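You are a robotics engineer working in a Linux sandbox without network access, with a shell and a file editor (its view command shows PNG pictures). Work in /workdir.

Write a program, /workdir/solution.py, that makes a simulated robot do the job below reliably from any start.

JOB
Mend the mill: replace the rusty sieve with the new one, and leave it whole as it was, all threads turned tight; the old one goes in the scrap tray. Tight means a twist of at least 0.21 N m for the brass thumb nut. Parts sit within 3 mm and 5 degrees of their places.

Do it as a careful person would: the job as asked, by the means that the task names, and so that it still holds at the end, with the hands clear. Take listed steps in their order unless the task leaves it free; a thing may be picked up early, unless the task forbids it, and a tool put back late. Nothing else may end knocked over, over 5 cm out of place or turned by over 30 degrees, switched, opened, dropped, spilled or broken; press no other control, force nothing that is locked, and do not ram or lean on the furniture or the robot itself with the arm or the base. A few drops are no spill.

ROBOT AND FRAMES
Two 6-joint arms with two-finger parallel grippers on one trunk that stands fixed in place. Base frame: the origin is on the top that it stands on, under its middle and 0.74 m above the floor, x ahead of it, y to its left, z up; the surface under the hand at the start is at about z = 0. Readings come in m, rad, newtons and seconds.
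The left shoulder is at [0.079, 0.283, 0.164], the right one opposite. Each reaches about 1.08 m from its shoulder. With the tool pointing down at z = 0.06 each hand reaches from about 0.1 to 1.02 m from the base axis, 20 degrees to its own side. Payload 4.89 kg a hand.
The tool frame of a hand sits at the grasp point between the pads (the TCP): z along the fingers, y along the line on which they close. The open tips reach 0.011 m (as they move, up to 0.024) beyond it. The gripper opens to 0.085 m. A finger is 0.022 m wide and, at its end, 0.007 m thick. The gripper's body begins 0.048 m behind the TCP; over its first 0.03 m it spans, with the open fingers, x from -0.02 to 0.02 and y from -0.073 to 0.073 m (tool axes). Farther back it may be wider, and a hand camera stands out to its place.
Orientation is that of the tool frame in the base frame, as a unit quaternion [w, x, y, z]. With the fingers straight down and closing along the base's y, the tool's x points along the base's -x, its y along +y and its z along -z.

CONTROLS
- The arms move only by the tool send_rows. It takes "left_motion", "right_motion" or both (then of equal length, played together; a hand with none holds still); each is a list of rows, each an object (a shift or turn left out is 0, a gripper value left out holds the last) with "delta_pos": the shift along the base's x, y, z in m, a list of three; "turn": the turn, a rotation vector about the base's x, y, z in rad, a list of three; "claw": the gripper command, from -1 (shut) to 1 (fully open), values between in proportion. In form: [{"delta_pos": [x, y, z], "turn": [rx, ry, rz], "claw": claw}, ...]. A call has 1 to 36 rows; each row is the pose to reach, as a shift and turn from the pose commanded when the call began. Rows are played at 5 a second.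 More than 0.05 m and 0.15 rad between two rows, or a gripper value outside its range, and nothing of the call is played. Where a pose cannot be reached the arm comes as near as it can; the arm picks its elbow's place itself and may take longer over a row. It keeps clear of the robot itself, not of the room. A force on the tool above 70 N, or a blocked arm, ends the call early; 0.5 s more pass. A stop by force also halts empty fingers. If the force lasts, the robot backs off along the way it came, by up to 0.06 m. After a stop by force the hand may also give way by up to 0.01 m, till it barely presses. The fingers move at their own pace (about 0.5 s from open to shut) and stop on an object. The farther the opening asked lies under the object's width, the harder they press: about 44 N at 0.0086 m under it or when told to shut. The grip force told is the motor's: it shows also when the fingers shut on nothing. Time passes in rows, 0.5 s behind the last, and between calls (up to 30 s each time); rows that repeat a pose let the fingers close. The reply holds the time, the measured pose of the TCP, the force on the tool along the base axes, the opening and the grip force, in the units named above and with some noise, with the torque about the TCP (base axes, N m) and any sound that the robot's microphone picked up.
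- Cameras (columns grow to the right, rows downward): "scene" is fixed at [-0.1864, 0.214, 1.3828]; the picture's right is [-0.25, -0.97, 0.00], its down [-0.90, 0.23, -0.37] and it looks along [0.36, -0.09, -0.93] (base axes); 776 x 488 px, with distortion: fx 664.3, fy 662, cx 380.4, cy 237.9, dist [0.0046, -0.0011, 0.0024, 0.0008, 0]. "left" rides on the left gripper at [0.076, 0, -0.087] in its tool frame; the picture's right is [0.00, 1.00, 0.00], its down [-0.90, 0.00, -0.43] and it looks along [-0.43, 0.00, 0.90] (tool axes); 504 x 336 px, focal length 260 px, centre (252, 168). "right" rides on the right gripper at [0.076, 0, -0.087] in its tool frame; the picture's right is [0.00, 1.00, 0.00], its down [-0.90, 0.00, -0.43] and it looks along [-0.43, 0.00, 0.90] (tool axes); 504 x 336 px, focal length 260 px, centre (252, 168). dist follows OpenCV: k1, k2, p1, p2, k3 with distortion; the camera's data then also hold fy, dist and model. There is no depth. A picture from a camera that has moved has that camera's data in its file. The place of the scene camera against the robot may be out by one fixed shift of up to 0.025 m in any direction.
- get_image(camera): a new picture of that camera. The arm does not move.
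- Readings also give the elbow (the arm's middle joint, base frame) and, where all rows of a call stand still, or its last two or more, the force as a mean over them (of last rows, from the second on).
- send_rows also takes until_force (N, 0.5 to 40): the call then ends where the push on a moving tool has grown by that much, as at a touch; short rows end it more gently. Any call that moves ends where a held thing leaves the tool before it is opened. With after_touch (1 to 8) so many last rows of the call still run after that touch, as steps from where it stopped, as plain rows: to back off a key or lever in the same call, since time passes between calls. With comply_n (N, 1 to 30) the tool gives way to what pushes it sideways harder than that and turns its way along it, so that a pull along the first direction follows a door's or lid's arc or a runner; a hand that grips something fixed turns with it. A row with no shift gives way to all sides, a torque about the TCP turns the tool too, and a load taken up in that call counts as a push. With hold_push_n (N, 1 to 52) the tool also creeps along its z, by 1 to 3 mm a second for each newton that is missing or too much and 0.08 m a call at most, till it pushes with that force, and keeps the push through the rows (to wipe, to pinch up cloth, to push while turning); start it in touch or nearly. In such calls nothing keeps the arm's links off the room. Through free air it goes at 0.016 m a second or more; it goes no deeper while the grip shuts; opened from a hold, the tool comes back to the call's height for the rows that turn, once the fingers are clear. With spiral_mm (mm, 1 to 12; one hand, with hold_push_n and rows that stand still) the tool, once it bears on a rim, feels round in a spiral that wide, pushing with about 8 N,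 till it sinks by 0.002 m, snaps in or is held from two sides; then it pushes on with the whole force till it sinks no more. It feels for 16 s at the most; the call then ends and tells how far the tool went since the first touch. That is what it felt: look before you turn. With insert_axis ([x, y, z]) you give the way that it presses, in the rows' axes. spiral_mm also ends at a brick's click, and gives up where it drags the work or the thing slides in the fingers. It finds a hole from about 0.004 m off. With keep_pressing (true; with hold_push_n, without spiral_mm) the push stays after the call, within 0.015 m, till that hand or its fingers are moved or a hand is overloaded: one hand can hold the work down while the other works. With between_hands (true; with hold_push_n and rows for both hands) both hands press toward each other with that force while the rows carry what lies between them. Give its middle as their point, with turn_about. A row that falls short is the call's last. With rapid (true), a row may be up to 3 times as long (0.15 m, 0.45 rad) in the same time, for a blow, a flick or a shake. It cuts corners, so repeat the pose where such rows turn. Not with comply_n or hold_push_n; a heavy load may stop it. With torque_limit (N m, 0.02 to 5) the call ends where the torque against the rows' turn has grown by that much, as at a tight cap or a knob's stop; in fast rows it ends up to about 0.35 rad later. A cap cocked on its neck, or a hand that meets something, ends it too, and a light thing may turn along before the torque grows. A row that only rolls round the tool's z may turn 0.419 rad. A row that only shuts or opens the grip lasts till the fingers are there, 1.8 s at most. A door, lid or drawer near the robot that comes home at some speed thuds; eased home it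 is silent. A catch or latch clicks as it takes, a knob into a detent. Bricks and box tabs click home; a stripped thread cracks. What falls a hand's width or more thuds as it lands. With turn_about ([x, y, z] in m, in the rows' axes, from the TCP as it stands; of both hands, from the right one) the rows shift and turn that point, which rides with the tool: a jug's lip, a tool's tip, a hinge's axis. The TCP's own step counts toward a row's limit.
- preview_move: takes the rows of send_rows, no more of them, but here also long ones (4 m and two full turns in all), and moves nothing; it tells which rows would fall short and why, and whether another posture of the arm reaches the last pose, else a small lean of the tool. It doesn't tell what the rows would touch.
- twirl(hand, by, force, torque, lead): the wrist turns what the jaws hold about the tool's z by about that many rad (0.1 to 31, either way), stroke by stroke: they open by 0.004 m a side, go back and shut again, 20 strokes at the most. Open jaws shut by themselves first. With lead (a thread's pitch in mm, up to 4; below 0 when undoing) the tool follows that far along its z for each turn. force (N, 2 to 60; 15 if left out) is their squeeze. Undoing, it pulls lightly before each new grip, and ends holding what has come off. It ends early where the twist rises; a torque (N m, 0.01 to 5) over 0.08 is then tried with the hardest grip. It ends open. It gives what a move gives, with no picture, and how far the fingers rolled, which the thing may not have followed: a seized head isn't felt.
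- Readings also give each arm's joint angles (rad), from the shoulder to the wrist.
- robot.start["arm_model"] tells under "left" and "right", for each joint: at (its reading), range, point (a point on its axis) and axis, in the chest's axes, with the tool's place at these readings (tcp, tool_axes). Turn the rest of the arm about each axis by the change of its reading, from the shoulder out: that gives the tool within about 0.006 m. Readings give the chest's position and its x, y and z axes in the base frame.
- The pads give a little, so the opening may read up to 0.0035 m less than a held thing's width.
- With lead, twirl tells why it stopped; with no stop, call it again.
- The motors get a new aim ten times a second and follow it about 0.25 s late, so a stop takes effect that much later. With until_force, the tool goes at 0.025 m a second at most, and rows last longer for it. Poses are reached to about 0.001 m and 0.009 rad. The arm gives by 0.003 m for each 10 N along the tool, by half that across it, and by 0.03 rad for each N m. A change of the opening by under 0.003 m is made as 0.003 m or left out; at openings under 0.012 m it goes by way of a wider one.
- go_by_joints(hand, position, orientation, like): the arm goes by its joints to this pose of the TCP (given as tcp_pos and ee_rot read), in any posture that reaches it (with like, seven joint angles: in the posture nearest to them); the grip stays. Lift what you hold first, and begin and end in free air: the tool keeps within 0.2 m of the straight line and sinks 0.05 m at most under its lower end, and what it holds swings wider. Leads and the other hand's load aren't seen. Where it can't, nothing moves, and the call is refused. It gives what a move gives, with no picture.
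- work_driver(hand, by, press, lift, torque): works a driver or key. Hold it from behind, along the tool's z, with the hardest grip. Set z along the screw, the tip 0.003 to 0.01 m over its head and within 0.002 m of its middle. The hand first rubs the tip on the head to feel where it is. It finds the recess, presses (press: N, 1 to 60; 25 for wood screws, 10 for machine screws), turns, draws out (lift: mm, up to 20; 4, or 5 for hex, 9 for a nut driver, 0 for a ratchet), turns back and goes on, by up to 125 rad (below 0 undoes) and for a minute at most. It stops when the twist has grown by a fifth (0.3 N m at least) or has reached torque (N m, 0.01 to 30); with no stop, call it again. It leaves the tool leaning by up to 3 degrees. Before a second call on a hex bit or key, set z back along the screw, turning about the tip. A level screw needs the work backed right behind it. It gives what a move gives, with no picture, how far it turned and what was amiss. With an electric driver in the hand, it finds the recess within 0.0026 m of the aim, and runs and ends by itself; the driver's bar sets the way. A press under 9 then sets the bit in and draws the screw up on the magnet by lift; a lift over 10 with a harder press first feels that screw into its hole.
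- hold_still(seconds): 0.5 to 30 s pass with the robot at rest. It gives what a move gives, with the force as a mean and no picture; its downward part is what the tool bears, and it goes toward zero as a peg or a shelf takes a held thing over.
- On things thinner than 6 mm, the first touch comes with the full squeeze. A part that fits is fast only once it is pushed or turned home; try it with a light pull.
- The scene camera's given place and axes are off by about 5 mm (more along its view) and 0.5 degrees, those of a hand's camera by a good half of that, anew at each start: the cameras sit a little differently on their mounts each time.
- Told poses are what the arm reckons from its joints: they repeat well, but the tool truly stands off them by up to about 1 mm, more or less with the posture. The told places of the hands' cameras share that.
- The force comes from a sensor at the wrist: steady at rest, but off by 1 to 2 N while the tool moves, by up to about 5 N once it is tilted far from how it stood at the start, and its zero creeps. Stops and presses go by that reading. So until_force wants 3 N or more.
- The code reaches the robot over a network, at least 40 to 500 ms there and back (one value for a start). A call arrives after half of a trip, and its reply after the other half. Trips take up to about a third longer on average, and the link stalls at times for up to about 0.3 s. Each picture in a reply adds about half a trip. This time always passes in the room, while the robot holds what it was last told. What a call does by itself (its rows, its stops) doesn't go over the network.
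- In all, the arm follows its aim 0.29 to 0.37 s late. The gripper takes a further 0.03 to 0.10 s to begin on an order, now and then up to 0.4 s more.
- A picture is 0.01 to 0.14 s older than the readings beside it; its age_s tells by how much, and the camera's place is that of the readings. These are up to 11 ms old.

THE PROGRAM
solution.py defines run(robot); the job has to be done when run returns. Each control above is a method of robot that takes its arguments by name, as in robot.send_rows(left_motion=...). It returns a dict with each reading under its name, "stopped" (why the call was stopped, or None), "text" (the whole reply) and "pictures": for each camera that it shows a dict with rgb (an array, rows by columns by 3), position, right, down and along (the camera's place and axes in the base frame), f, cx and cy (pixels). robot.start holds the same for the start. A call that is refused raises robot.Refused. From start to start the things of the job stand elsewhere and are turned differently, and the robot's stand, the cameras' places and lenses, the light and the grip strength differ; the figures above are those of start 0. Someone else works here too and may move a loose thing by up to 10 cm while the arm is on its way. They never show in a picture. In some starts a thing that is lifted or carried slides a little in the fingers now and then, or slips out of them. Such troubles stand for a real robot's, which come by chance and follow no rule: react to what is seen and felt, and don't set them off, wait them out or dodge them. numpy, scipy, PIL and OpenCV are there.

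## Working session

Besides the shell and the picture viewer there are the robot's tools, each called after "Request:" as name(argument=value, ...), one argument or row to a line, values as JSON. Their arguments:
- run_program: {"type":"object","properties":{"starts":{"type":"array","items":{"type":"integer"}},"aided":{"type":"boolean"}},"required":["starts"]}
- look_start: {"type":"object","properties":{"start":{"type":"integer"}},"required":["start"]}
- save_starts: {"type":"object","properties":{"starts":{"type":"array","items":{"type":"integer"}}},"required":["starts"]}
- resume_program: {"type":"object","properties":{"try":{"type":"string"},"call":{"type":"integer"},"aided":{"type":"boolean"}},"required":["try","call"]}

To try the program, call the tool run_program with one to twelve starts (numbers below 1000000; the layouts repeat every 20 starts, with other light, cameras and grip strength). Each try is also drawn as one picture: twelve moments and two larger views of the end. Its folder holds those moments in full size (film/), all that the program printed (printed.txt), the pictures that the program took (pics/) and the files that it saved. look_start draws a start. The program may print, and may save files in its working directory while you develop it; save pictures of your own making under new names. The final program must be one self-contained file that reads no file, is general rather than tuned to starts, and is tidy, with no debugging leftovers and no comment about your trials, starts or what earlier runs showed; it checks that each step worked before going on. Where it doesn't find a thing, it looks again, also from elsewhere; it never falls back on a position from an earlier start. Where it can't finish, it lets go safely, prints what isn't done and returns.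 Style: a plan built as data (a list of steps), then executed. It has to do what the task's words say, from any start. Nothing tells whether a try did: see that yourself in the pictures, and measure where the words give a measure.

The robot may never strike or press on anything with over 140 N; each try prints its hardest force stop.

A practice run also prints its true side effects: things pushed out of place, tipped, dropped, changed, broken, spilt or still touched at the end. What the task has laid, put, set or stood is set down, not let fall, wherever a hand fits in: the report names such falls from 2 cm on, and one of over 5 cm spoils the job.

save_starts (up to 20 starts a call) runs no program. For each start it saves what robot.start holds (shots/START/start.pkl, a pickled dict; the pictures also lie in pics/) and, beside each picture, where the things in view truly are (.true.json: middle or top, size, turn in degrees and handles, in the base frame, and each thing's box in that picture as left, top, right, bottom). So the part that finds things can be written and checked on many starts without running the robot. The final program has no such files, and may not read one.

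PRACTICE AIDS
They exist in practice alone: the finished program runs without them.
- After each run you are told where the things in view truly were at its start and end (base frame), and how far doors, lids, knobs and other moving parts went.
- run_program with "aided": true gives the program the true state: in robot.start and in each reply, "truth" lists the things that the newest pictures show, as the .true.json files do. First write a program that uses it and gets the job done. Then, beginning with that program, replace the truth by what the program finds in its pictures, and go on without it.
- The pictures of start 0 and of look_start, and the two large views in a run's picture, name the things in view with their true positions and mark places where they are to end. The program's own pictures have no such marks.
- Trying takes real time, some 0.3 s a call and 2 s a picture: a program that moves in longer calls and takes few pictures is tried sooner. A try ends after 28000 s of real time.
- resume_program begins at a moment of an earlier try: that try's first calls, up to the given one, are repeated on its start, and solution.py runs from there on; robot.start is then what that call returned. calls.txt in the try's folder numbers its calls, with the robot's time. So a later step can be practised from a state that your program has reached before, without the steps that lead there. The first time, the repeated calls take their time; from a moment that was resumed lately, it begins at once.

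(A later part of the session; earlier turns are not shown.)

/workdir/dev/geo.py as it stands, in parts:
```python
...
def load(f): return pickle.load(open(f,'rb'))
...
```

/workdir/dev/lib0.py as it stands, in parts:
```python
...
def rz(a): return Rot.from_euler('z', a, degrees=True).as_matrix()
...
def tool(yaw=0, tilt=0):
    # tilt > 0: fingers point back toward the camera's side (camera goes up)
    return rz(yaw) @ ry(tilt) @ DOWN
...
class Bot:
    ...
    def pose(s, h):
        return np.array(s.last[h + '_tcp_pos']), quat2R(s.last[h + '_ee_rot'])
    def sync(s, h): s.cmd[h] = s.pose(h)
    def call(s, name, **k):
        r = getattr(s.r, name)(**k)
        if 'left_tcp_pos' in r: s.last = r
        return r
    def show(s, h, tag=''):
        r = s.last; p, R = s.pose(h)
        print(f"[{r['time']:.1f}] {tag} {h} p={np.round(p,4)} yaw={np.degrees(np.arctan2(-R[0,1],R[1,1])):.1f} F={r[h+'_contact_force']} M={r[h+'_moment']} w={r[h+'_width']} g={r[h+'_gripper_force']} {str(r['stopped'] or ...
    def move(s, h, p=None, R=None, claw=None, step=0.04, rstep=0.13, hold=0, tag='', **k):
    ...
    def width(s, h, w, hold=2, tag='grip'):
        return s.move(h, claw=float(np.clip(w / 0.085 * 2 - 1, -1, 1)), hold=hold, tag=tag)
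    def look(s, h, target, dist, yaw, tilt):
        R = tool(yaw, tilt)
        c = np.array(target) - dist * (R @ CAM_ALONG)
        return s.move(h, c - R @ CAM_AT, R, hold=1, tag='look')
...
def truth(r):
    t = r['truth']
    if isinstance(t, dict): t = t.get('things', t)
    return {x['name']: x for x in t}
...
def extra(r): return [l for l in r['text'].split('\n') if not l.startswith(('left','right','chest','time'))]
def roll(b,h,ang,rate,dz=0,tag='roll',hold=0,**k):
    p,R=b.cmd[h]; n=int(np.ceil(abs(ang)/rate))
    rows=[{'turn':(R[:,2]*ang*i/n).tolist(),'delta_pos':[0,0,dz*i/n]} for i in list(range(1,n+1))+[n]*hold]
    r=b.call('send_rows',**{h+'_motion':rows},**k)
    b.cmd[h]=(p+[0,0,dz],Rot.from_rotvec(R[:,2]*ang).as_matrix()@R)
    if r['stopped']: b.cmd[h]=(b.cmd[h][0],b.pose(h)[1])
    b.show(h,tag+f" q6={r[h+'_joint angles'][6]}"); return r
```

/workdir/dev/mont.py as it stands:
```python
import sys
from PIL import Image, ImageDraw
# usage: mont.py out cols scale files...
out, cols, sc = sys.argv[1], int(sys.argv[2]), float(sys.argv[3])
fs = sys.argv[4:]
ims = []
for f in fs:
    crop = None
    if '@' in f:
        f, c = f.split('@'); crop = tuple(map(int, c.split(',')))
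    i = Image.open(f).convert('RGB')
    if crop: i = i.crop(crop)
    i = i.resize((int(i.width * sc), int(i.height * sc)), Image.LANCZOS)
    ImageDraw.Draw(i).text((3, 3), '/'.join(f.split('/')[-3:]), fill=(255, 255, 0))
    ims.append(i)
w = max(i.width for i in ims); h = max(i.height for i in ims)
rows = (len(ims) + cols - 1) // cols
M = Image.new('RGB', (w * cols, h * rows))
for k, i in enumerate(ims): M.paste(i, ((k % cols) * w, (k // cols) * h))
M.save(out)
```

Request:
resume_program(
  try="008_start2",
  call=95,
  aided=true,
)

```text
start 2: the program ran to its end; ended at 472 s after 127 calls; force stops 0; side effects: vm bowl is still touched; vm nut is still touched; picture: runs/010_start2/film.png
truly, at the start (base frame, m): vegetable mill bowl middle [0.317, 0.02, 0.085], turned -88.0 degrees; new sieve middle [0.242, 0.183, 0.024], turned -88.0 degrees; mill crank middle [0.294, -0.022, 0.114], turned -88.0 degrees; brass thumb nut middle [0.294, -0.005, 0.146], turned -88.0 degrees; rusty sieve middle [0.294, -0.005, 0.06], turned -88.0 degrees; scrap top [0.277, -0.231, 0.016], turned -88.0 degrees; leaflet middle [0.655, -0.02, 0.133], turned -90.0 degrees; mill board middle [0.354, -0.003, 0.006], turned -88.0 degrees; cheese mill middle [0.885, -0.338, 0.245], turned 90.0 degrees
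truly, at the end (base frame, m): vegetable mill bowl middle [0.313, 0.019, 0.085], turned -90.0 degrees; new sieve middle [0.242, 0.183, 0.024], turned -88.0 degrees; mill crank middle [0.289, -0.021, 0.114], turned -91.0 degrees; brass thumb nut middle [0.289, -0.005, 0.146], turned 75.0 degrees; rusty sieve middle [0.289, -0.004, 0.06], turned -90.0 degrees; scrap top [0.277, -0.231, 0.016], turned -88.0 degrees; mill board middle [0.354, -0.003, 0.006], turned -88.0 degrees; scrap tray middle [0.277, -0.231, 0.021], turned -88.0 degrees; leaflet middle [0.655, -0.02, 0.133], turned -90.0 degrees
[358.8]  err=[-0.6 -0.1 -0.2] left p=[0.4271 0.1937 0.2568] yaw=-134.1 F=[0.7, 0.2, 0.6] M=[-0.02, 0.09, -0.01] w=0.0512 g=0.1 
[360.2]  err=[-0.4 -0.4 -0.6] left p=[0.4239 0.1307 0.1722] yaw=-134.0 F=[1.0, 0.0, 0.9] M=[0.01, 0.1, -0.02] w=0.0512 g=0.1 
[363.6]  err=[-0.4 -0.6 -0. ] left p=[0.4092 0.1152 0.1145] yaw=-134.0 F=[0.6, 0.0, 0.6] M=[0.01, 0.06, 0.0] w=0.0512 g=0.1 
[365.9] grip err=[-0.1 -0.4  0.4] left p=[0.4095 0.1154 0.1149] yaw=-133.9 F=[1.4, -0.5, 0.5] M=[-0.05, -0.03, 0.04] w=0.0251 g=34.0 
[365.9]  right p=[ 0.2913 -0.0074  0.1659] yaw=36.2 F=[0.3, 0.1, 0.5] M=[-0.06, -0.08, -0.01] w=0.0313 g=33.8 
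yaw=36.2 [-0.03, -0.04, -0.04] -0.037 0.0313 [108.0, -89.0] [2.0, -1.1, 0.4] []
yaw=31.6 [-0.08, -0.08, -0.02] -0.06 0.0313 [104.0, -89.0] [1.0, 1.0, 0.4] []
yaw=27.1 [0.08, 0.14, -0.11] 0.037 0.0313 [100.0, -89.0] [2.4, 1.2, 0.4] []
yaw=22.4 [0.13, 0.11, 0.06] 0.1 0.0313 [96.0, -89.0] [1.8, 0.5, 0.6] []
yaw=18.1 [0.08, 0.03, 0.1] 0.07 0.0307 [92.0, -89.0] [0.8, 1.7, 1.6] []
yaw=13.6 [0.09, 0.08, 0.08] 0.083 0.0307 [89.0, -89.0] [1.6, 0.1, 1.3] []
yaw=9.1 [0.3, 0.21, 0.21] 0.24 0.0313 [85.0, -89.0] [1.6, -1.1, 0.6] []
yaw=4.4 [0.33, 0.22, 0.28] 0.277 0.0313 [82.0, -89.0] [1.3, -0.2, 0.7] []
yaw=-0.1 [0.34, 0.24, 0.21] 0.263 0.0313 [79.0, -89.0] [1.2, -0.3, 0.5] []
yaw=-4.5 [0.22, 0.21, 0.13] 0.187 0.0316 [79.0, -89.0] [1.4, -0.2, 1.2] []
yaw=-9.4 [0.22, 0.2, 0.16] 0.193 0.0319 [79.0, -89.0] [0.6, -0.8, 1.4] []
yaw=-14.0 [0.21, 0.17, 0.11] 0.163 0.0319 [78.0, -89.0] [1.4, 0.8, 0.4] []
yaw=-18.6 [0.12, 0.08, 0.06] 0.087 0.0316 [78.0, -89.0] [1.1, 0.0, 0.5] []
yaw=-23.4 [-0.04, -0.04, -0.19] -0.09 0.0313 [79.0, -89.0] [0.1, 1.3, 1.6] []
yaw=-27.5 [0.19, 0.19, 0.22] 0.2 0.0307 [78.0, -89.0] [1.1, -0.4, 0.5] []
yaw=-32.2 [0.35, 0.31, 0.22] 0.293 0.0313 [77.0, -89.0] [1.8, -0.1, 1.1] []
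yaw=-36.6 [0.3, 0.25, 0.19] 0.247 0.0316 [77.0, -89.0] [1.1, -0.5, 0.3] []
yaw=-41.3 [0.17, 0.12, 0.11] 0.133 0.0319 [77.0, -89.0] [1.5, -0.1, 0.5] []
yaw=-46.1 [0.25, 0.01, 0.01] 0.09 0.0319 [77.0, -90.0] [0.7, 1.8, 0.7] []
yaw=-50.9 [0.1, -0.04, 0.1] 0.053 0.0316 [76.0, -90.0] [0.7, 2.7, 0.9] []
yaw=-55.5 [-0.07, -0.1, 0.0] -0.057 0.0313 [77.0, -90.0] [0.4, 2.8, 0.9] []
yaw=-59.6 [0.2, 0.16, 0.28] 0.213 0.0307 [76.0, -90.0] [1.6, 2.4, 0.9] []
yaw=-64.0 [0.48, 0.44, 0.24] 0.387 0.0313 [75.0, -90.0] [4.0, 2.6, 0.3] []
yaw=-68.7 [0.37, 0.26, 0.18] 0.27 0.0316 [75.0, -90.0] [2.3, 3.5, 1.0] []
```

```bash
cd /workdir/runs/010_start2; head -5 printed.txt; python3 ../../dev/mont.py ../../v/a.png 3 1 h0.png h1.png sc.png@150,80,654,416
```

```text
[358.8]  err=[-0.6 -0.1 -0.2] left p=[0.4271 0.1937 0.2568] yaw=-134.1 F=[0.7, 0.2, 0.6] M=[-0.02, 0.09, -0.01] w=0.0512 g=0.1 
[360.2]  err=[-0.4 -0.4 -0.6] left p=[0.4239 0.1307 0.1722] yaw=-134.0 F=[1.0, 0.0, 0.9] M=[0.01, 0.1, -0.02] w=0.0512 g=0.1 
[363.6]  err=[-0.4 -0.6 -0. ] left p=[0.4092 0.1152 0.1145] yaw=-134.0 F=[0.6, 0.0, 0.6] M=[0.01, 0.06, 0.0] w=0.0512 g=0.1 
[365.9] grip err=[-0.1 -0.4  0.4] left p=[0.4095 0.1154 0.1149] yaw=-133.9 F=[1.4, -0.5, 0.5] M=[-0.05, -0.03, 0.04] w=0.0251 g=34.0 
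[365.9]  right p=[ 0.2913 -0.0074  0.1659] yaw=36.2 F=[0.3, 0.1, 0.5] M=[-0.06, -0.08, -0.01] w=0.0313 g=33.8 
```

View /workdir/v/a.png

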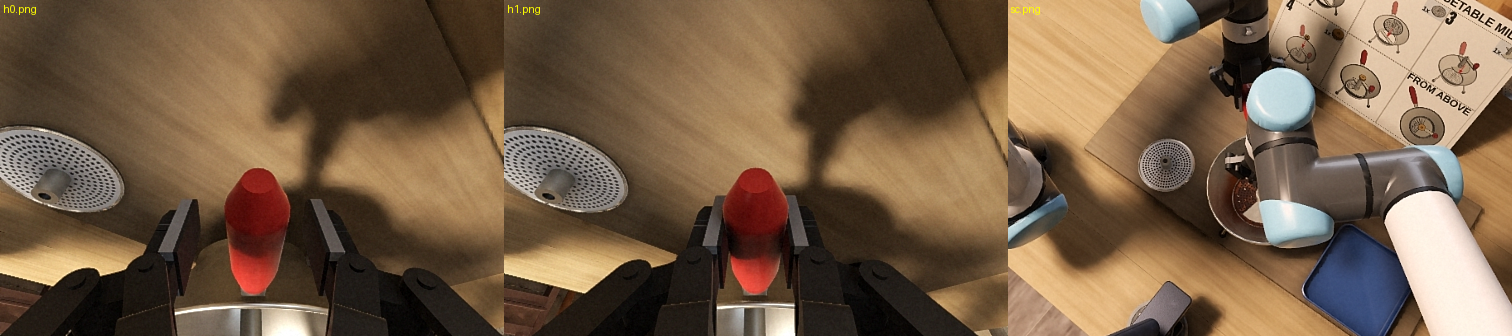

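```bash
cd /workdir; sed -n 96,104p runs/010_start2/calls.txt | tr '\n' ';'; cat > dev/e10.py <<'EOF'
def run(robot):
    b = Bot(robot); h='right'
    W=('brass thumb nut','vegetable mill bowl')
    def rel():
        T=truth(robot.get_image(camera='right')); print('   rel',T[W[0]]['yaw']-T[W[1]]['yaw'],T[W[1]]['centre'],T[W[1]]['yaw'])
    b.width(h,0.042,hold=0); roll(b,h,-1.5,0.4); b.width(h,0.023,hold=0)
    roll(b,h,-0.6,0.1); rel()
    for t in (0.15,0.25,0.32,0.45,1.0):
        r=b.call('twirl',hand=h,by=2.0,force=30,torque=t,lead=1.25); b.sync(h); b.show(h,f'twirl {t}'); print(extra(r)); rel()
    # undo slowly, reading the torque
    b.width(h,0.0,hold=1)
    for k in range(8):
        r=roll(b,h,-0.1,0.1); rel()
EOF
cat dev/lib0.py dev/e10.py > solution.py
```

```text
96 358.8 s send_rows;97 360.2 s send_rows;98 363.6 s send_rows;99 363.8 s get_image;100 365.9 s send_rows;101 366.1 s get_image;102 366.4 s get_image;103 367.4 s send_rows;104 368.4 s send_rows;
```

Request:
resume_program(
  try="010_start2",
  call=102,
  aided=true,
)

```text
start 2: the program ran to its end; ended at 448 s after 32 calls; force stops 0; side effects: vm bowl is still touched; vm nut is still touched; picture: runs/011_start2/film.png
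truly, at the start (base frame, m): vegetable mill bowl middle [0.317, 0.02, 0.085], turned -88.0 degrees; new sieve middle [0.242, 0.183, 0.024], turned -88.0 degrees; mill crank middle [0.294, -0.022, 0.114], turned -88.0 degrees; brass thumb nut middle [0.294, -0.005, 0.146], turned -88.0 degrees; rusty sieve middle [0.294, -0.005, 0.06], turned -88.0 degrees; scrap top [0.277, -0.231, 0.016], turned -88.0 degrees; leaflet middle [0.655, -0.02, 0.133], turned -90.0 degrees; mill board middle [0.354, -0.003, 0.006], turned -88.0 degrees; cheese mill middle [0.885, -0.338, 0.245], turned 90.0 degrees
truly, at the end (base frame, m): vegetable mill bowl middle [0.314, 0.017, 0.085], turned -89.0 degrees; new sieve middle [0.242, 0.183, 0.024], turned -88.0 degrees; mill crank middle [0.291, -0.024, 0.114], turned -89.0 degrees; brass thumb nut middle [0.291, -0.007, 0.146], turned 125.0 degrees; rusty sieve middle [0.291, -0.007, 0.06], turned -89.0 degrees; scrap top [0.277, -0.231, 0.016], turned -88.0 degrees; mill board middle [0.354, -0.003, 0.006], turned -88.0 degrees; scrap tray middle [0.277, -0.231, 0.021], turned -88.0 degrees; leaflet middle [0.655, -0.02, 0.133], turned -90.0 degrees
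, -0.01] w=0.0471 g=0.0 the twist at the wrist rose to the torque asked for
['fingers rolled: 0.157', 'strokes: 2', 'stopped: the twist at the wrist rose to the torque asked for']
   rel 180.0 [0.315, 0.017, 0.085] -89.0
[413.3] twirl 0.32 right p=[ 0.2903 -0.0076  0.166 ] yaw=131.6 F=[0.5, -0.4, 0.3] M=[0.05, 0.08, -0.01] w=0.0471 g=0.1 the twist at the wrist rose to the torque asked for
['fingers rolled: 0.017', 'strokes: 2', 'stopped: the twist at the wrist rose to the torque asked for']
   rel 175.0 [0.315, 0.017, 0.085] -89.0
[426.3] twirl 0.45 right p=[ 0.29   -0.0075  0.1662] yaw=123.3 F=[0.2, 0.0, 0.1] M=[-0.01, 0.04, 0.0] w=0.0471 g=0.1 the twist at the wrist rose to the torque asked for
['fingers rolled: 0.0', 'strokes: 2', 'stopped: the twist at the wrist rose to the torque asked for']
   rel 169.0 [0.314, 0.017, 0.085] -89.0
[435.7] twirl 1.0 right p=[ 0.2898 -0.0072  0.166 ] yaw=8.5 F=[0.0, -0.4, 0.2] M=[0.07, 0.01, 0.0] w=0.0465 g=0.0 
['fingers rolled: 2.007', 'strokes: 2']
   rel 168.0 [0.314, 0.017, 0.085] -89.0
[437.5] grip err=[ 0.  -0.2  0.2] right p=[ 0.2898 -0.0074  0.1662] yaw=8.4 F=[-0.5, -0.4, 0.4] M=[-0.05, -0.02, -0.16] w=0.0313 g=35.1 
[438.5] roll q6=0.532 right p=[ 0.2899 -0.0075  0.1662] yaw=13.9 F=[0.5, -0.2, 0.4] M=[0.19, 0.14, -0.33] w=0.0313 g=34.8 
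   rel 174.0 [0.314, 0.017, 0.085] -89.0
[439.7] roll q6=0.431 right p=[ 0.29   -0.0076  0.1662] yaw=19.6 F=[-0.2, 0.0, 1.5] M=[-0.16, -0.06, -0.26] w=0.0313 g=35.2 
   rel 179.0 [0.314, 0.017, 0.085] -89.0
[440.9] roll q6=0.326 right p=[ 0.29   -0.0076  0.1662] yaw=25.7 F=[0.8, -0.2, 0.4] M=[0.11, 0.14, -0.1] w=0.0313 g=34.6 
   rel 185.0 [0.314, 0.017, 0.085] -89.0
[442.1] roll q6=0.225 right p=[ 0.29   -0.0076  0.1662] yaw=31.5 F=[0.2, -0.7, 1.3] M=[-0.11, -0.01, -0.11] w=0.0313 g=34.5 
   rel 191.0 [0.314, 0.017, 0.085] -89.0
[443.4] roll q6=0.129 right p=[ 0.29   -0.0076  0.1662] yaw=37.0 F=[0.3, 0.0, 0.3] M=[0.03, 0.02, -0.07] w=0.0313 g=34.6 
   rel 197.0 [0.314, 0.017, 0.085] -89.0
[444.6] roll q6=0.026 right p=[ 0.2901 -0.0076  0.1662] yaw=42.9 F=[-0.1, -0.4, 1.3] M=[-0.04, 0.01, -0.02] w=0.0313 g=34.6 
   rel 203.0 [0.314, 0.017, 0.085] -89.0
[445.9] roll q6=-0.072 right p=[ 0.2902 -0.0075  0.1663] yaw=48.5 F=[0.4, 0.0, 0.9] M=[0.05, -0.01, -0.01] w=0.0313 g=34.9 
   rel 208.0 [0.314, 0.017, 0.085] -89.0
[447.2] roll q6=-0.175 right p=[ 0.2902 -0.0075  0.1663] yaw=54.4 F=[1.0, -0.3, 0.6] M=[0.07, 0.11, -0.03] w=0.0313 g=34.1 
   rel 214.0 [0.314, 0.017, 0.085] -89.0
```

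```bash
cd /workdir/; head -16 runs/011*/printed.txt | cut -c1-250
```

```text
[367.6] grip err=[0. 0. 0.] right p=[ 0.2913 -0.0074  0.1659] yaw=36.3 F=[0.2, -0.1, 0.2] M=[0.01, 0.04, 0.0] w=0.0425 g=0.2 
[369.2] roll q6=-1.363 right p=[ 0.2913 -0.0074  0.1658] yaw=122.3 F=[-0.1, 0.0, 0.5] M=[-0.01, -0.01, 0.01] w=0.0425 g=0.0 
[371.0] grip err=[-0.4 -0.3 -0.2] right p=[ 0.2909 -0.0077  0.1657] yaw=122.2 F=[-1.0, -1.2, 2.6] M=[-0.09, 0.07, 0.0] w=0.0307 g=34.3 
[372.9] roll q6=-1.962 right p=[ 0.2909 -0.0077  0.1658] yaw=156.6 F=[-2.4, -2.3, 0.9] M=[-0.06, 0.06, -0.02] w=0.0307 g=33.6 
   rel 232.0 [0.315, 0.017, 0.085] -89.0
[387.3] twirl 0.15 right p=[ 0.2905 -0.0078  0.1656] yaw=146.5 F=[0.0, -0.4, 0.2] M=[0.04, 0.02, 0.02] w=0.0465 g=0.0 the twist at the wrist rose to the torque asked for
['fingers rolled: 0.681', 'strokes: 2', 'stopped: the twist at the wrist rose to the torque asked for']
   rel 186.0 [0.315, 0.017, 0.085] -89.0
[400.2] twirl 0.25 right p=[ 0.2903 -0.0076  0.1658] yaw=136.9 F=[0.6, -0.3, 0.1] M=[0.03, 0.1, -0.01] w=0.0471 g=0.0 the twist at the wrist rose to the torque asked for
['fingers rolled: 0.157', 'strokes: 2', 'stopped: the twist at the wrist rose to the torque asked for']
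   rel 180.0 [0.315, 0.017, 0.085] -89.0
[413.3] twirl 0.32 right p=[ 0.2903 -0.0076  0.166 ] yaw=131.6 F=[0.5, -0.4, 0.3] M=[0.05, 0.08, -0.01] w=0.0471 g=0.1 the twist at the wrist rose to the torque asked for
['fingers rolled: 0.017', 'strokes: 2', 'stopped: the twist at the wrist rose to the torque asked for']
   rel 175.0 [0.315, 0.017, 0.085] -89.0
[426.3] twirl 0.45 right p=[ 0.29   -0.0075  0.1662] yaw=123.3 F=[0.2, 0.0, 0.1] M=[-0.01, 0.04, 0.0] w=0.0471 g=0.1 the twist at the wrist rose to the torque asked for
['fingers rolled: 0.0', 'strokes: 2', 'stopped: the twist at the wrist rose to the torque asked for']
```

```bash
cd /workdir
python3 -c "
import pickle
for s in range(20):
    st=pickle.load(open(f'shots/{s}/start.pkl','rb'))
    p=st['pictures']['right'];q=st['pictures']['left']
    from scipy.spatial.transform import Rotation as R
    import numpy as np
    w=st['right_ee_rot'];M=R.from_quat(w[1:]+w[:1]).as_matrix()
    print(s,p['f'],p['cx'],p['cy'],p.get('fy'),p.get('dist'),p['rgb'].shape,q['f'],np.round(M.T@(p['position']-st['right_tcp_pos']),4),np.round(M.T@p['along'],3),st['arm_model']['right']['point'][0])
"
cat > dev/a1.py <<'EOF'
class Lost(Exception): pass
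NUT,CRANK,OLD,NEW,BOWL='brass thumb nut','mill crank','rusty sieve','new sieve','vegetable mill bowl'
GRIP={NUT:(0.0235,0.028),CRANK:(0.0122,0.016),OLD:(0.0122,0.016),NEW:(0.0122,0.016)}
def run(robot):
    b=Bot(robot); T=truth(robot.start); cnt=[0]
    show=b.show
    def snap(h,name):
        cnt[0]+=1; pic=b.snap(h,f'{cnt[0]:02d}_{name}_{h[0]}')
        new={x['name']:x for x in pic['truth']}
        for k,v in new.items():
            if k in T and 'centre' in v and k in (NUT,CRANK,OLD,NEW,BOWL,'scrap tray') and (np.linalg.norm(np.subtract(v['centre'],T[k]['centre']))>0.0015 or v['tilt']!=T[k]['tilt']): print('   TRUE',name,k,v['centre'],v['yaw'],v['tilt'])
        T.update(new)
    def axis(k):
        v=T[k]; c=np.array(v['centre']); a=np.radians(v['yaw'])
        if k==BOWL: c=c-rz(v['yaw'])@[-0.0237,0.0237,0]
        if k==CRANK: c=c-0.017*np.array([np.cos(a),np.sin(a),0])
        return c
    def at(k,z): return np.r_[axis(k)[:2],z]
    def carry(h,k,*a,**kw):
        r=b.move(h,*a,**kw)
        if r[h+'_width']<GRIP[k][1] or 'left the' in str(r['stopped']):
            print('LOST',k,r['stopped'],extra(r)); snap(h,'lost'); snap('scene','lost'); raise Lost()
        return r
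    def park(h):
        s=1 if h=='left' else -1; p,R=b.cmd[h]
        b.move(h,[p[0],p[1],max(p[2],0.25)]); b.move(h,[0.42,0.42*s,0.36],tool())
    def trim(h,p):
        b.move(h,p,hold=1)
        for i in range(2):
            e=p-b.pose(h)[0]
            if np.hypot(*e[:2])<0.0003: break
            b.cmd[h]=(p-e*[1,1,0],b.cmd[h][1]); b.move(h,p,hold=1,tag='trim')
    def hold_handle():
        a=T[BOWL]['yaw']+135; g=at(BOWL,0.107)+0.168*np.array([np.cos(np.radians(a)),np.sin(np.radians(a)),0]); R=tool(a-180,-20)
        b.move('left',g+[0.0,0.03,0.15],R,claw=0.2)
        b.move('left',g-0.06*R[:,2],R,hold=1); snap('left','handle')
        b.move('left',g-0.008*R[:,2],R,step=0.01,until_force=5)
        b.width('left',0.02,hold=1)
    def free_handle():
        b.width('left',0.05,hold=0); p,R=b.cmd['left']; b.move('left',p-0.08*R[:,2]); park('left')
    def q6(h): return b.last[h+'_joint angles'][6]
    def off(k): return {NUT:(tool(0),[0,0,0.0195]),CRANK:(tool(-90+T[CRANK]['yaw']+90),[0,0,0.024]),OLD:(tool(0,30),[0.0077,0,0.018]),NEW:(tool(0,30),[0.0077,0,0.018])}[k]
    def pick(h,k):
        for i in range(3):
            R,o=off(k); p=axis(k)+o
            q=b.cmd[h][0]
            if q[2]<0.2: b.move(h,[q[0],q[1],0.22])
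            b.move(h,[p[0],p[1],0.22],R,claw=0.15 if k==NUT else -0.1,hold=1); snap(h,'over_'+k[:3])
            R,o=off(k); p=axis(k)+o
            b.move(h,[p[0],p[1],max(p[2]+0.045,0.175 if k==OLD else 0)],R,hold=1); snap(h,'near_'+k[:3])
            if np.linalg.norm(axis(k)+o-p)<0.004: break
            print('MOVED')
        if T[k]['tilt']>8: print('NOT UPRIGHT'); raise SystemExit
        r=b.move(h,p,step=0.01,hold=1,until_force=5); snap(h,'pre_'+k[:3])
        r=b.width(h,GRIP[k][0],hold=1); snap(h,'grip_'+k[:3])
        return b.pose(h)[0]-axis(k)
    def lift(h,k,z):
        p=b.cmd[h][0]; carry(h,k,[p[0],p[1],z],step=0.005,until_force=4.5,hold=1); snap(h,'lift_'+k[:3])
    def put(h,k,p):
        q=b.cmd[h][0]
        carry(h,k,[p[0],p[1],q[2]],step=0.03,hold=1); snap(h,'carried_'+k[:3])
        carry(h,k,p+[0,0,0.012],step=0.03); carry(h,k,p-[0,0,0.006],step=0.002,until_force=3,tag='SET'); snap(h,'set_'+k[:3])
        b.width(h,0.048 if k==NUT else 0.038,hold=0); q=b.cmd[h][0]; b.move(h,[q[0],q[1],0.22],hold=1); snap(h,'left_'+k[:3])
    def thread(h,k,o,ztouch,zseat):
        p=at(BOWL,0)+[o[0],o[1],0]
        q=b.cmd[h][0]
        carry(h,k,[p[0],p[1],q[2]],step=0.03,hold=1); snap(h,'carried_'+k[:3])
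        p=at(BOWL,0)+[o[0],o[1],0]
        trim(h,p+[0,0,ztouch+0.004]); snap(h,'aim_'+k[:3])
        r=carry(h,k,p+[0,0,ztouch-0.008],step=0.002,until_force=3,tag='ENTER')
        if r['stopped']:
            r=b.call('send_rows',**{h+'_motion':[{}]*5},hold_push_n=5,spiral_mm=4,insert_axis=[0,0,-1]); b.sync(h); b.show(h,'SPIRAL'); print(extra(r))
        q=b.cmd[h][0]
        carry(h,k,[q[0],q[1],zseat-0.003],step=0.004,until_force=4,tag=f'SEAT {zseat}'); snap(h,'seat_'+k[:3])
    def again(f):
        for i in range(4):
            try: return f()
            except Lost:
                for h in ('left','right'):
                    if b.last[h+'_width']<0.024: b.width(h,0.04,hold=0); q=b.cmd[h][0]; b.move(h,[q[0],q[1],max(q[2],0.25)],hold=1); snap(h,'after_loss')
    # looks
    b.move('left',[0.42,0.42,0.36],tool()); b.look('right',[0.28,0,0],0.45,0,25.5); snap('right','overview')
    for yaw,tilt in ((0,30),(-110,0),(10,0),(130,0)):
        b.move('right',at(BOWL,0.215),tool(yaw,tilt),hold=1); snap('right','calib')
    park('right'); b.look('left',[0.28,0.05,0],0.45,0,25.5); snap('left','overview')
    for yaw,tilt in ((0,30),(110,0),(-10,0),(-130,0)):
        b.move('left',at(BOWL,0.215),tool(yaw,tilt),hold=1); snap('left','calib')
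    hold_handle()
    h='right'
    b.move(h,at(BOWL,0.22),tool(-100),claw=0.1,hold=1); snap(h,'over_nut')
    trim(h,at(NUT,0.166)); snap(h,'pre_nut')
    for i in range(12):
        roll(b,h,2.6-q6(h),0.41,tag='  .'); b.width(h,0.0235,hold=0,tag='  .')
        if i==0: roll(b,h,-0.6,0.12,dz=0.0001); roll(b,h,-4.6,0.4,dz=0.0009)
        else: roll(b,h,-5.2,0.4,dz=0.00103)
        if i>=6:
            p=b.cmd[h][0]; r=b.move(h,p+[0,0,0.005],step=0.001,until_force=3,tag='PULL')
            if not r['stopped']: break
            b.cmd[h]=(np.r_[p[:2],b.cmd[h][0][2]],b.cmd[h][1]); b.move(h,p,tag='  .')
        b.width(h,0.042,hold=0,tag='  .')
    snap(h,'off_nut')
    roll(b,h,0.6-q6(h),0.3) if False else None
    free_handle()
    M=at(BOWL,0)
    def nut_out(first=[True]):
        if not first[0]: pick(h,NUT)
        first[0]=False
        lift(h,NUT,0.20); carry(h,NUT,None,tool(90)); put(h,NUT,M+[0.15,-0.11,0.040])
    again(nut_out)
    def crank_out(): o=pick(h,CRANK); lift(h,CRANK,0.255); put(h,CRANK,M+[0.14,-0.25,0.096])
    again(crank_out)
    def old_out():
        o=pick(h,OLD); lift(h,OLD,0.20); put(h,OLD,np.array(T['scrap']['top'])+[0.0077,0,0.03])
    again(old_out); park(h)
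    def new_in():
        b.move('left',at(BOWL,0.19)+[0.0077,0,0],tool(0,30),claw=-0.1,hold=1); snap('left','post')
        o=pick('left',NEW); lift('left',NEW,0.205); thread('left',NEW,o,0.188,0.078); b.width('left',0.038,hold=0); q=b.cmd['left'][0]; b.move('left',[q[0],q[1],0.22],step=0.02,hold=1); snap('left','done_new')
    again(new_in); park('left')
    def crank_in():
        o=pick(h,CRANK); lift(h,CRANK,0.255); thread(h,CRANK,o,0.242,0.138); b.width(h,0.038,hold=0); q=b.cmd[h][0]; b.move(h,[q[0],q[1],0.22],hold=1); snap(h,'done_crank')
    again(crank_in)
    hold_handle()
    def nut_in():
        o=pick(h,NUT); lift(h,NUT,0.20); thread(h,NUT,o,0.186,0.174)
    again(nut_in)
    z0=b.cmd[h][0][2]
    for i in range(12):
        a=min(2.6-q6(h),5.2); r=roll(b,h,a,0.4 if z0-b.cmd[h][0][2]<0.0058 else 0.2,dz=-a*0.0002,torque_limit=0.15)
        if r['stopped']: break
        b.width(h,0.042,hold=0,tag='  .'); roll(b,h,-2.6-q6(h),0.41,tag='  .'); b.width(h,0.0235,hold=0,tag='  .')
    r=b.call('twirl',hand=h,by=3.0,force=30,torque=0.33,lead=1.25); b.sync(h); b.show(h,'twirl'); print(extra(r))
    q=b.cmd[h][0]; b.move(h,[q[0],q[1],0.22],hold=1); snap(h,'done_nut'); free_handle(); park(h); snap('scene','end')
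    print('END',[(k[:5],T[k]['centre'],T[k]['yaw'],T[k]['tilt']) for k in (BOWL,NEW,CRANK,NUT,OLD)])
EOF
cat dev/lib0.py dev/a1.py > solution.py
```

```text
0 260.4 252.0 168.0 None None (336, 504, 3) 260.4 [ 0.0772 -0.0002 -0.0868] [-0.429 -0.     0.903] [0.06, -0.42, 0.0]
1 260.4 252.0 168.0 None None (336, 504, 3) 260.4 [ 0.0768 -0.001  -0.0869] [-0.43   0.002  0.903] [0.06, -0.42, 0.0]
2 260.4 252.0 168.0 None None (336, 504, 3) 260.4 [ 0.0758 -0.0007 -0.0869] [-0.43   0.001  0.903] [0.06, -0.42, 0.0]
3 260.4 252.0 168.0 None None (336, 504, 3) 260.4 [ 0.0772 -0.0008 -0.0871] [-0.43  -0.     0.903] [0.06, -0.42, 0.0]
4 260.4 252.0 168.0 None None (336, 504, 3) 260.4 [ 0.0774 -0.0003 -0.0867] [-0.431 -0.001  0.902] [0.06, -0.42, 0.0]
5 260.4 252.0 168.0 None None (336, 504, 3) 260.4 [ 0.0749  0.     -0.0873] [-0.429 -0.     0.903] [0.06, -0.42, 0.0]
6 260.4 252.0 168.0 None None (336, 504, 3) 260.4 [ 0.0754  0.0002 -0.0867] [-0.432  0.     0.902] [0.06, -0.42, 0.0]
7 260.4 252.0 168.0 None None (336, 504, 3) 260.4 [ 0.0771  0.0004 -0.0868] [-0.431  0.001  0.902] [0.06, -0.42, 0.0]
8 260.4 252.0 168.0 None None (336, 504, 3) 260.4 [ 0.0756  0.0004 -0.0869] [-0.429 -0.001  0.903] [0.06, -0.42, 0.0]
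9 260.4 252.0 168.0 None None (336, 504, 3) 260.4 [ 0.0765  0.0013 -0.0874] [-0.428 -0.     0.904] [0.06, -0.42, 0.0]
10 260.4 252.0 168.0 None None (336, 504, 3) 260.4 [ 0.0763  0.0008 -0.087 ] [-0.43   0.001  0.903] [0.06, -0.42, 0.0]
11 260.4 252.0 168.0 None None (336, 504, 3) 260.4 [ 0.0757 -0.0001 -0.0865] [-0.431  0.     0.902] [0.06, -0.42, 0.0]
12 260.4 252.0 168.0 None None (336, 504, 3) 260.4 [ 0.0774 -0.001  -0.0871] [-0.431 -0.     0.903] [0.06, -0.42, 0.0]
13 260.4 252.0 168.0 None None (336, 504, 3) 260.4 [ 0.0769 -0.0012 -0.087 ] [-0.43  -0.001  0.902] [0.06, -0.42, 0.0]
14 260.4 252.0 168.0 None None (336, 504, 3) 260.4 [ 0.077   0.0005 -0.087 ] [-0.429  0.     0.903] [0.06, -0.42, 0.0]
15 260.4 252.0 168.0 None None (336, 504, 3) 260.4 [ 0.0775  0.0006 -0.0868] [-0.431 -0.     0.902] [0.06, -0.42, 0.0]
16 260.4 252.0 168.0 None None (336, 504, 3) 260.4 [ 0.0763 -0.0012 -0.087 ] [-0.43  -0.001  0.903] [0.06, -0.42, 0.0]
17 260.4 252.0 168.0 None None (336, 504, 3) 260.4 [ 0.0775  0.0001 -0.087 ] [-0.428 -0.001  0.904] [0.06, -0.42, 0.0]
18 260.4 252.0 168.0 None None (336, 504, 3) 260.4 [ 0.0757  0.0007 -0.0871] [-0.432 -0.001  0.902] [0.06, -0.42, 0.0]
19 260.4 252.0 168.0 None None (336, 504, 3) 260.4 [ 0.0758  0.0008 -0.0868] [-0.429  0.     0.903] [0.06, -0.42, 0.0]
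```

Request:
run_program(
  starts=[0,2],
  aided=true,
)

```text
start 0: the program ran to its end; ended at 485 s after 250 calls; force stops 0; side effects: none; picture: runs/012_start0/film.png
truly, at the start (base frame, m): vegetable mill bowl middle [0.265, 0.042, 0.085], turned -87.0 degrees; new sieve middle [0.188, 0.205, 0.024], turned -87.0 degrees; mill crank middle [0.243, 0.001, 0.114], turned -87.0 degrees; brass thumb nut middle [0.242, 0.018, 0.146], turned -87.0 degrees; rusty sieve middle [0.242, 0.018, 0.06], turned -87.0 degrees; scrap top [0.227, -0.208, 0.016], turned -87.0 degrees; leaflet middle [0.609, 0.019, 0.133], turned -89.0 degrees; cheese mill middle [0.835, -0.288, 0.245], turned 90.0 degrees; cheese dish middle [0.835, -0.2, 0.14], turned 90.0 degrees; spinner lid middle [0.897, 0.01, 0.243], turned to -0.0 degrees (shut 0.0, open 95.0); nutcracker lever middle [0.807, -0.465, 0.286], turned to 0.0 degrees (shut 0.0, open 77.0); salad spinner middle [0.887, 0.01, 0.174], turned 90.0 degrees; spinner basket middle [0.895, 0.01, 0.164], turned to -0.0 degrees (shut 0.0, open 360.0); mill board middle [0.302, 0.02, 0.006], turned -87.0 degrees
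truly, at the end (base frame, m): vegetable mill bowl middle [0.264, 0.043, 0.085], turned -87.0 degrees; new sieve middle [0.241, 0.018, 0.06], turned -68.0 degrees; mill crank middle [0.244, 0.002, 0.114], turned -79.0 degrees; brass thumb nut middle [0.241, 0.018, 0.146], turned 6.0 degrees; rusty sieve middle [0.227, -0.208, 0.028], turned -87.0 degrees; scrap top [0.227, -0.208, 0.016], turned -87.0 degrees; nutcracker lever middle [0.807, -0.465, 0.286], turned to 0.0 degrees (shut 0.0, open 77.0); scrap tray middle [0.227, -0.208, 0.021], turned -87.0 degrees
truly, parts that move: spinner lid turns from 0 (shut) to 95 (open) degrees: -0 at the start, -0 to -0 on the way, -0 at the end; nutcracker lever turns from 0 (shut) to 77 (open) degrees: 0 at the start, 0 to 0 on the way, 0 at the end; spinner basket turns from 0 (shut) to 360 (open) degrees: -0 at the start, -0 to -0 on the way, -0 at the end
=0.0414 g=0.0 
[432.7]   . q6=-2.602 right p=[0.241  0.0178 0.1682] yaw=-159.7 F=[-0.4, -0.6, 0.1] M=[0.07, -0.07, 0.02] w=0.0414 g=0.0 
[433.9]   . err=[ 0.3 -0.5 -0.1] right p=[0.241  0.0178 0.1684] yaw=-159.9 F=[-0.5, -0.3, 0.4] M=[0.05, -0.04, 0.0] w=0.0315 g=34.7 
[437.3] roll q6=2.597 right p=[0.2412 0.0183 0.1674] yaw=-97.5 F=[0.1, -0.5, 0.6] M=[0.06, -0.14, 0.03] w=0.0312 g=33.6 
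[438.6]   . err=[ 0.4  0.  -0. ] right p=[0.2411 0.0183 0.1674] yaw=-97.5 F=[-0.3, -0.4, 0.4] M=[0.04, -0.04, 0.0] w=0.0422 g=0.0 
[442.0]   . q6=-2.599 right p=[0.241  0.0183 0.1674] yaw=-159.9 F=[-0.4, -0.6, 0.4] M=[0.06, -0.05, 0.01] w=0.0422 g=0.0 
[443.3]   . err=[ 0.4 -0.2  0.3] right p=[0.2411 0.0181 0.1677] yaw=-160.1 F=[-0.3, -1.3, 0.9] M=[0.08, -0.04, 0.0] w=0.0308 g=34.1 
[449.4] roll q6=2.489 right p=[0.2412 0.018  0.1665] yaw=-91.5 F=[-0.7, -0.5, 0.9] M=[0.03, -0.08, -0.21] w=0.0308 g=34.6 stopped in row 26 (right hand): the torque grew by the amount asked; the commanded pose is
[470.3] twirl right p=[0.2411 0.0178 0.1662] yaw=21.6 F=[-0.2, -0.5, -0.2] M=[0.06, -0.05, 0.0] w=0.0471 g=0.0 the twist at the wrist rose to the torque asked for
['fingers rolled: 0.0', 'strokes: 2', 'stopped: the twist at the wrist rose to the torque asked for']
[471.8]  err=[-0.2 -0.1  0.4] right p=[0.2409 0.0177 0.2204] yaw=21.6 F=[-0.7, -0.7, -0.7] M=[0.08, -0.09, 0.01] w=0.0471 g=0.1 
   TRUE done_nut mill crank [0.244, 0.002, 0.114] -79.0 0
   TRUE done_nut brass thumb nut [0.241, 0.018, 0.146] 6.0 0
[473.4] grip err=[-0.1  1.2 -0.6] left p=[0.3557 0.1462 0.1139] yaw=-131.6 F=[-1.7, 0.1, 0.7] M=[-0.01, -0.24, 0.1] w=0.0498 g=0.1 
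[474.6]  err=[-0.6  1.6 -0.2] left p=[0.3735 0.1669 0.1895] yaw=-131.5 F=[-1.8, -0.2, 0.0] M=[0.01, -0.2, 0.08] w=0.0498 g=0.0 
[475.8]  err=[-0.2  1.5 -0.5] left p=[0.3739 0.1668 0.2495] yaw=-131.5 F=[-1.6, -0.2, 0.2] M=[0.0, -0.21, 0.08] w=0.0498 g=0.1 
[480.2]  err=[-0.6  1.  -0.4] left p=[0.4194 0.421  0.3596] yaw=0.2 F=[-0.4, 0.0, 0.5] M=[-0.02, -0.05, 0.01] w=0.0498 g=0.0 
[481.3]  err=[-0.5 -0.2  0.3] right p=[0.2406 0.0176 0.2503] yaw=21.6 F=[-0.7, -0.5, 0.2] M=[0.05, -0.11, -0.01] w=0.0471 g=0.1 
[484.7]  err=[-0.6 -0.3  0.4] right p=[ 0.4194 -0.4203  0.3604] yaw=-0.0 F=[-0.5, -0.5, 0.2] M=[0.05, -0.07, 0.01] w=0.0471 g=0.1 
END [('veget', [0.264, 0.043, 0.085], -87.0, 0), ('new s', [0.241, 0.018, 0.06], -68.0, 0), ('mill ', [0.244, 0.002, 0.114], -79.0, 0), ('brass', [0.241, 0.018, 0.146], 6.0, 0), ('rusty', [0.227, -0.208, 0.028], -87.0, 0)]

start 2: the program ran to its end; ended at 197 s after 107 calls; force stops 0; side effects: none; picture: runs/012_start2/film.png
truly, at the start (base frame, m): vegetable mill bowl middle [0.317, 0.02, 0.085], turned -88.0 degrees; new sieve middle [0.242, 0.183, 0.024], turned -88.0 degrees; mill crank middle [0.294, -0.022, 0.114], turned -88.0 degrees; brass thumb nut middle [0.294, -0.005, 0.146], turned -88.0 degrees; rusty sieve middle [0.294, -0.005, 0.06], turned -88.0 degrees; scrap top [0.277, -0.231, 0.016], turned -88.0 degrees; leaflet middle [0.655, -0.02, 0.133], turned -90.0 degrees; mill board middle [0.354, -0.003, 0.006], turned -88.0 degrees; cheese mill middle [0.885, -0.338, 0.245], turned 90.0 degrees
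truly, at the end (base frame, m): vegetable mill bowl middle [0.317, 0.02, 0.085], turned -88.0 degrees; new sieve middle [0.242, 0.183, 0.024], turned -88.0 degrees; mill crank middle [0.384, -0.163, 0.034], turned 171.0 degrees; brass thumb nut middle [0.445, -0.114, 0.021], turned 34.0 degrees; rusty sieve middle [0.294, -0.005, 0.06], turned -88.0 degrees; scrap top [0.277, -0.231, 0.016], turned -88.0 degrees; scrap tray middle [0.277, -0.231, 0.021], turned -88.0 degrees; mill board middle [0.354, -0.003, 0.006], turned -88.0 degrees; leaflet middle [0.655, -0.02, 0.133], turned -90.0 degrees
] yaw=89.8 F=[0.4, 0.0, 0.7] M=[-0.01, 0.03, 0.01] w=0.0319 g=34.5 stopped in row 8 (right hand): the force on the tool changed by as much as was asked; the 
   TRUE set_bra brass thumb nut [0.445, -0.114, 0.021] 34.0 0
[163.2] grip err=[0. 0. 0.] right p=[ 0.4444 -0.1145  0.0406] yaw=89.8 F=[0.5, 0.2, 0.5] M=[-0.05, 0.08, 0.01] w=0.048 g=0.0 
[165.1]  err=[-1.1  0.3 -0.3] right p=[ 0.4433 -0.1142  0.2197] yaw=89.8 F=[0.4, 0.3, 0.2] M=[-0.05, 0.06, 0.0] w=0.048 g=0.1 
[171.2]  err=[-1.2  0.6  0. ] right p=[ 0.2929 -0.0044  0.22  ] yaw=-87.0 F=[0.5, -0.2, 0.5] M=[0.02, 0.07, 0.01] w=0.0387 g=0.0 
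[172.6]  err=[-1.2  0.2 -0.4] right p=[ 0.2929 -0.0048  0.1826] yaw=-86.9 F=[0.7, 0.1, 0.4] M=[-0.02, 0.1, 0.02] w=0.0387 g=0.0 
[175.6]  err=[-0.9  0.1  0.2] right p=[ 0.2932 -0.0049  0.1382] yaw=-86.9 F=[0.4, -0.2, 0.3] M=[0.01, 0.04, 0.02] w=0.0387 g=0.0 
[177.9] grip err=[-1.   0.1  0.4] right p=[ 0.2931 -0.0049  0.1384] yaw=-86.9 F=[0.4, 0.0, 0.5] M=[-0.01, 0.04, 0.02] w=0.0201 g=35.1 
[183.9]  err=[-1.   0.3  0.2] right p=[ 0.2931 -0.0047  0.2552] yaw=-86.9 F=[0.2, 0.0, -1.1] M=[0.04, 0.05, 0.01] w=0.0201 g=34.7 
   TRUE lift_mil mill crank [0.294, -0.022, 0.231] -87.0 1
[187.2]  err=[-0.6  0.5 -0.3] right p=[ 0.4335 -0.254   0.2547] yaw=-86.9 F=[0.4, 0.3, -0.9] M=[-0.03, 0.06, 0.01] w=0.0201 g=34.7 
   TRUE carried_mil mill crank [0.435, -0.272, 0.23] -87.0 1
[188.8]  err=[-0.9  0.  61. ] right p=[ 0.4332 -0.2545  0.169 ] yaw=-86.9 F=[0.8, 0.2, 0.5] M=[-0.04, 0.13, 0.02] w=0.0124 g=0.1 stopped in row 4 (right hand): the held thing left the tool; the commanded pose is now the
LOST mill crank stopped in row 4 (right hand): the held thing left the tool; the commanded pose is now the measured one ['heard: thud', 'stopped in row 4 (right hand): the held thing left the tool; the commanded pose is now the measured one']
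   TRUE lost mill crank [0.384, -0.163, 0.035] 171.0 115
   TRUE lost mill crank [0.384, -0.163, 0.034] 171.0 116
[190.5] grip err=[ 0.  -0.1 -0.1] right p=[ 0.4332 -0.2546  0.1689] yaw=-86.9 F=[0.8, 0.0, 0.3] M=[-0.02, 0.14, 0.01] w=0.0403 g=0.1 
[192.1]  err=[-0.3  0.2 -0.3] right p=[ 0.4329 -0.2543  0.2497] yaw=-86.9 F=[0.1, 0.0, -0.1] M=[-0.01, 0.02, 0.0] w=0.0403 g=0.1 
[195.2]  err=[  8.5 -25.1   8. ] right p=[ 0.4093 -0.1908  0.228 ] yaw=-160.9 F=[0.4, -0.3, 0.3] M=[0.05, 0.05, 0.0] w=0.0375 g=0.1 
[197.1]  err=[  9.3 -25.1   8. ] right p=[ 0.4101 -0.1908  0.111 ] yaw=-160.9 F=[0.5, 0.1, 0.7] M=[-0.02, 0.07, 0.02] w=0.0375 g=0.0 
NOT UPRIGHT
```

```bash
cd /workdir/; ls runs
```

```text
002_start2
003_start2
004_start2
005_start2
006_start2
007_start2
008_start2
009_start2
010_start2
011_start2
012_start0
012_start2
```

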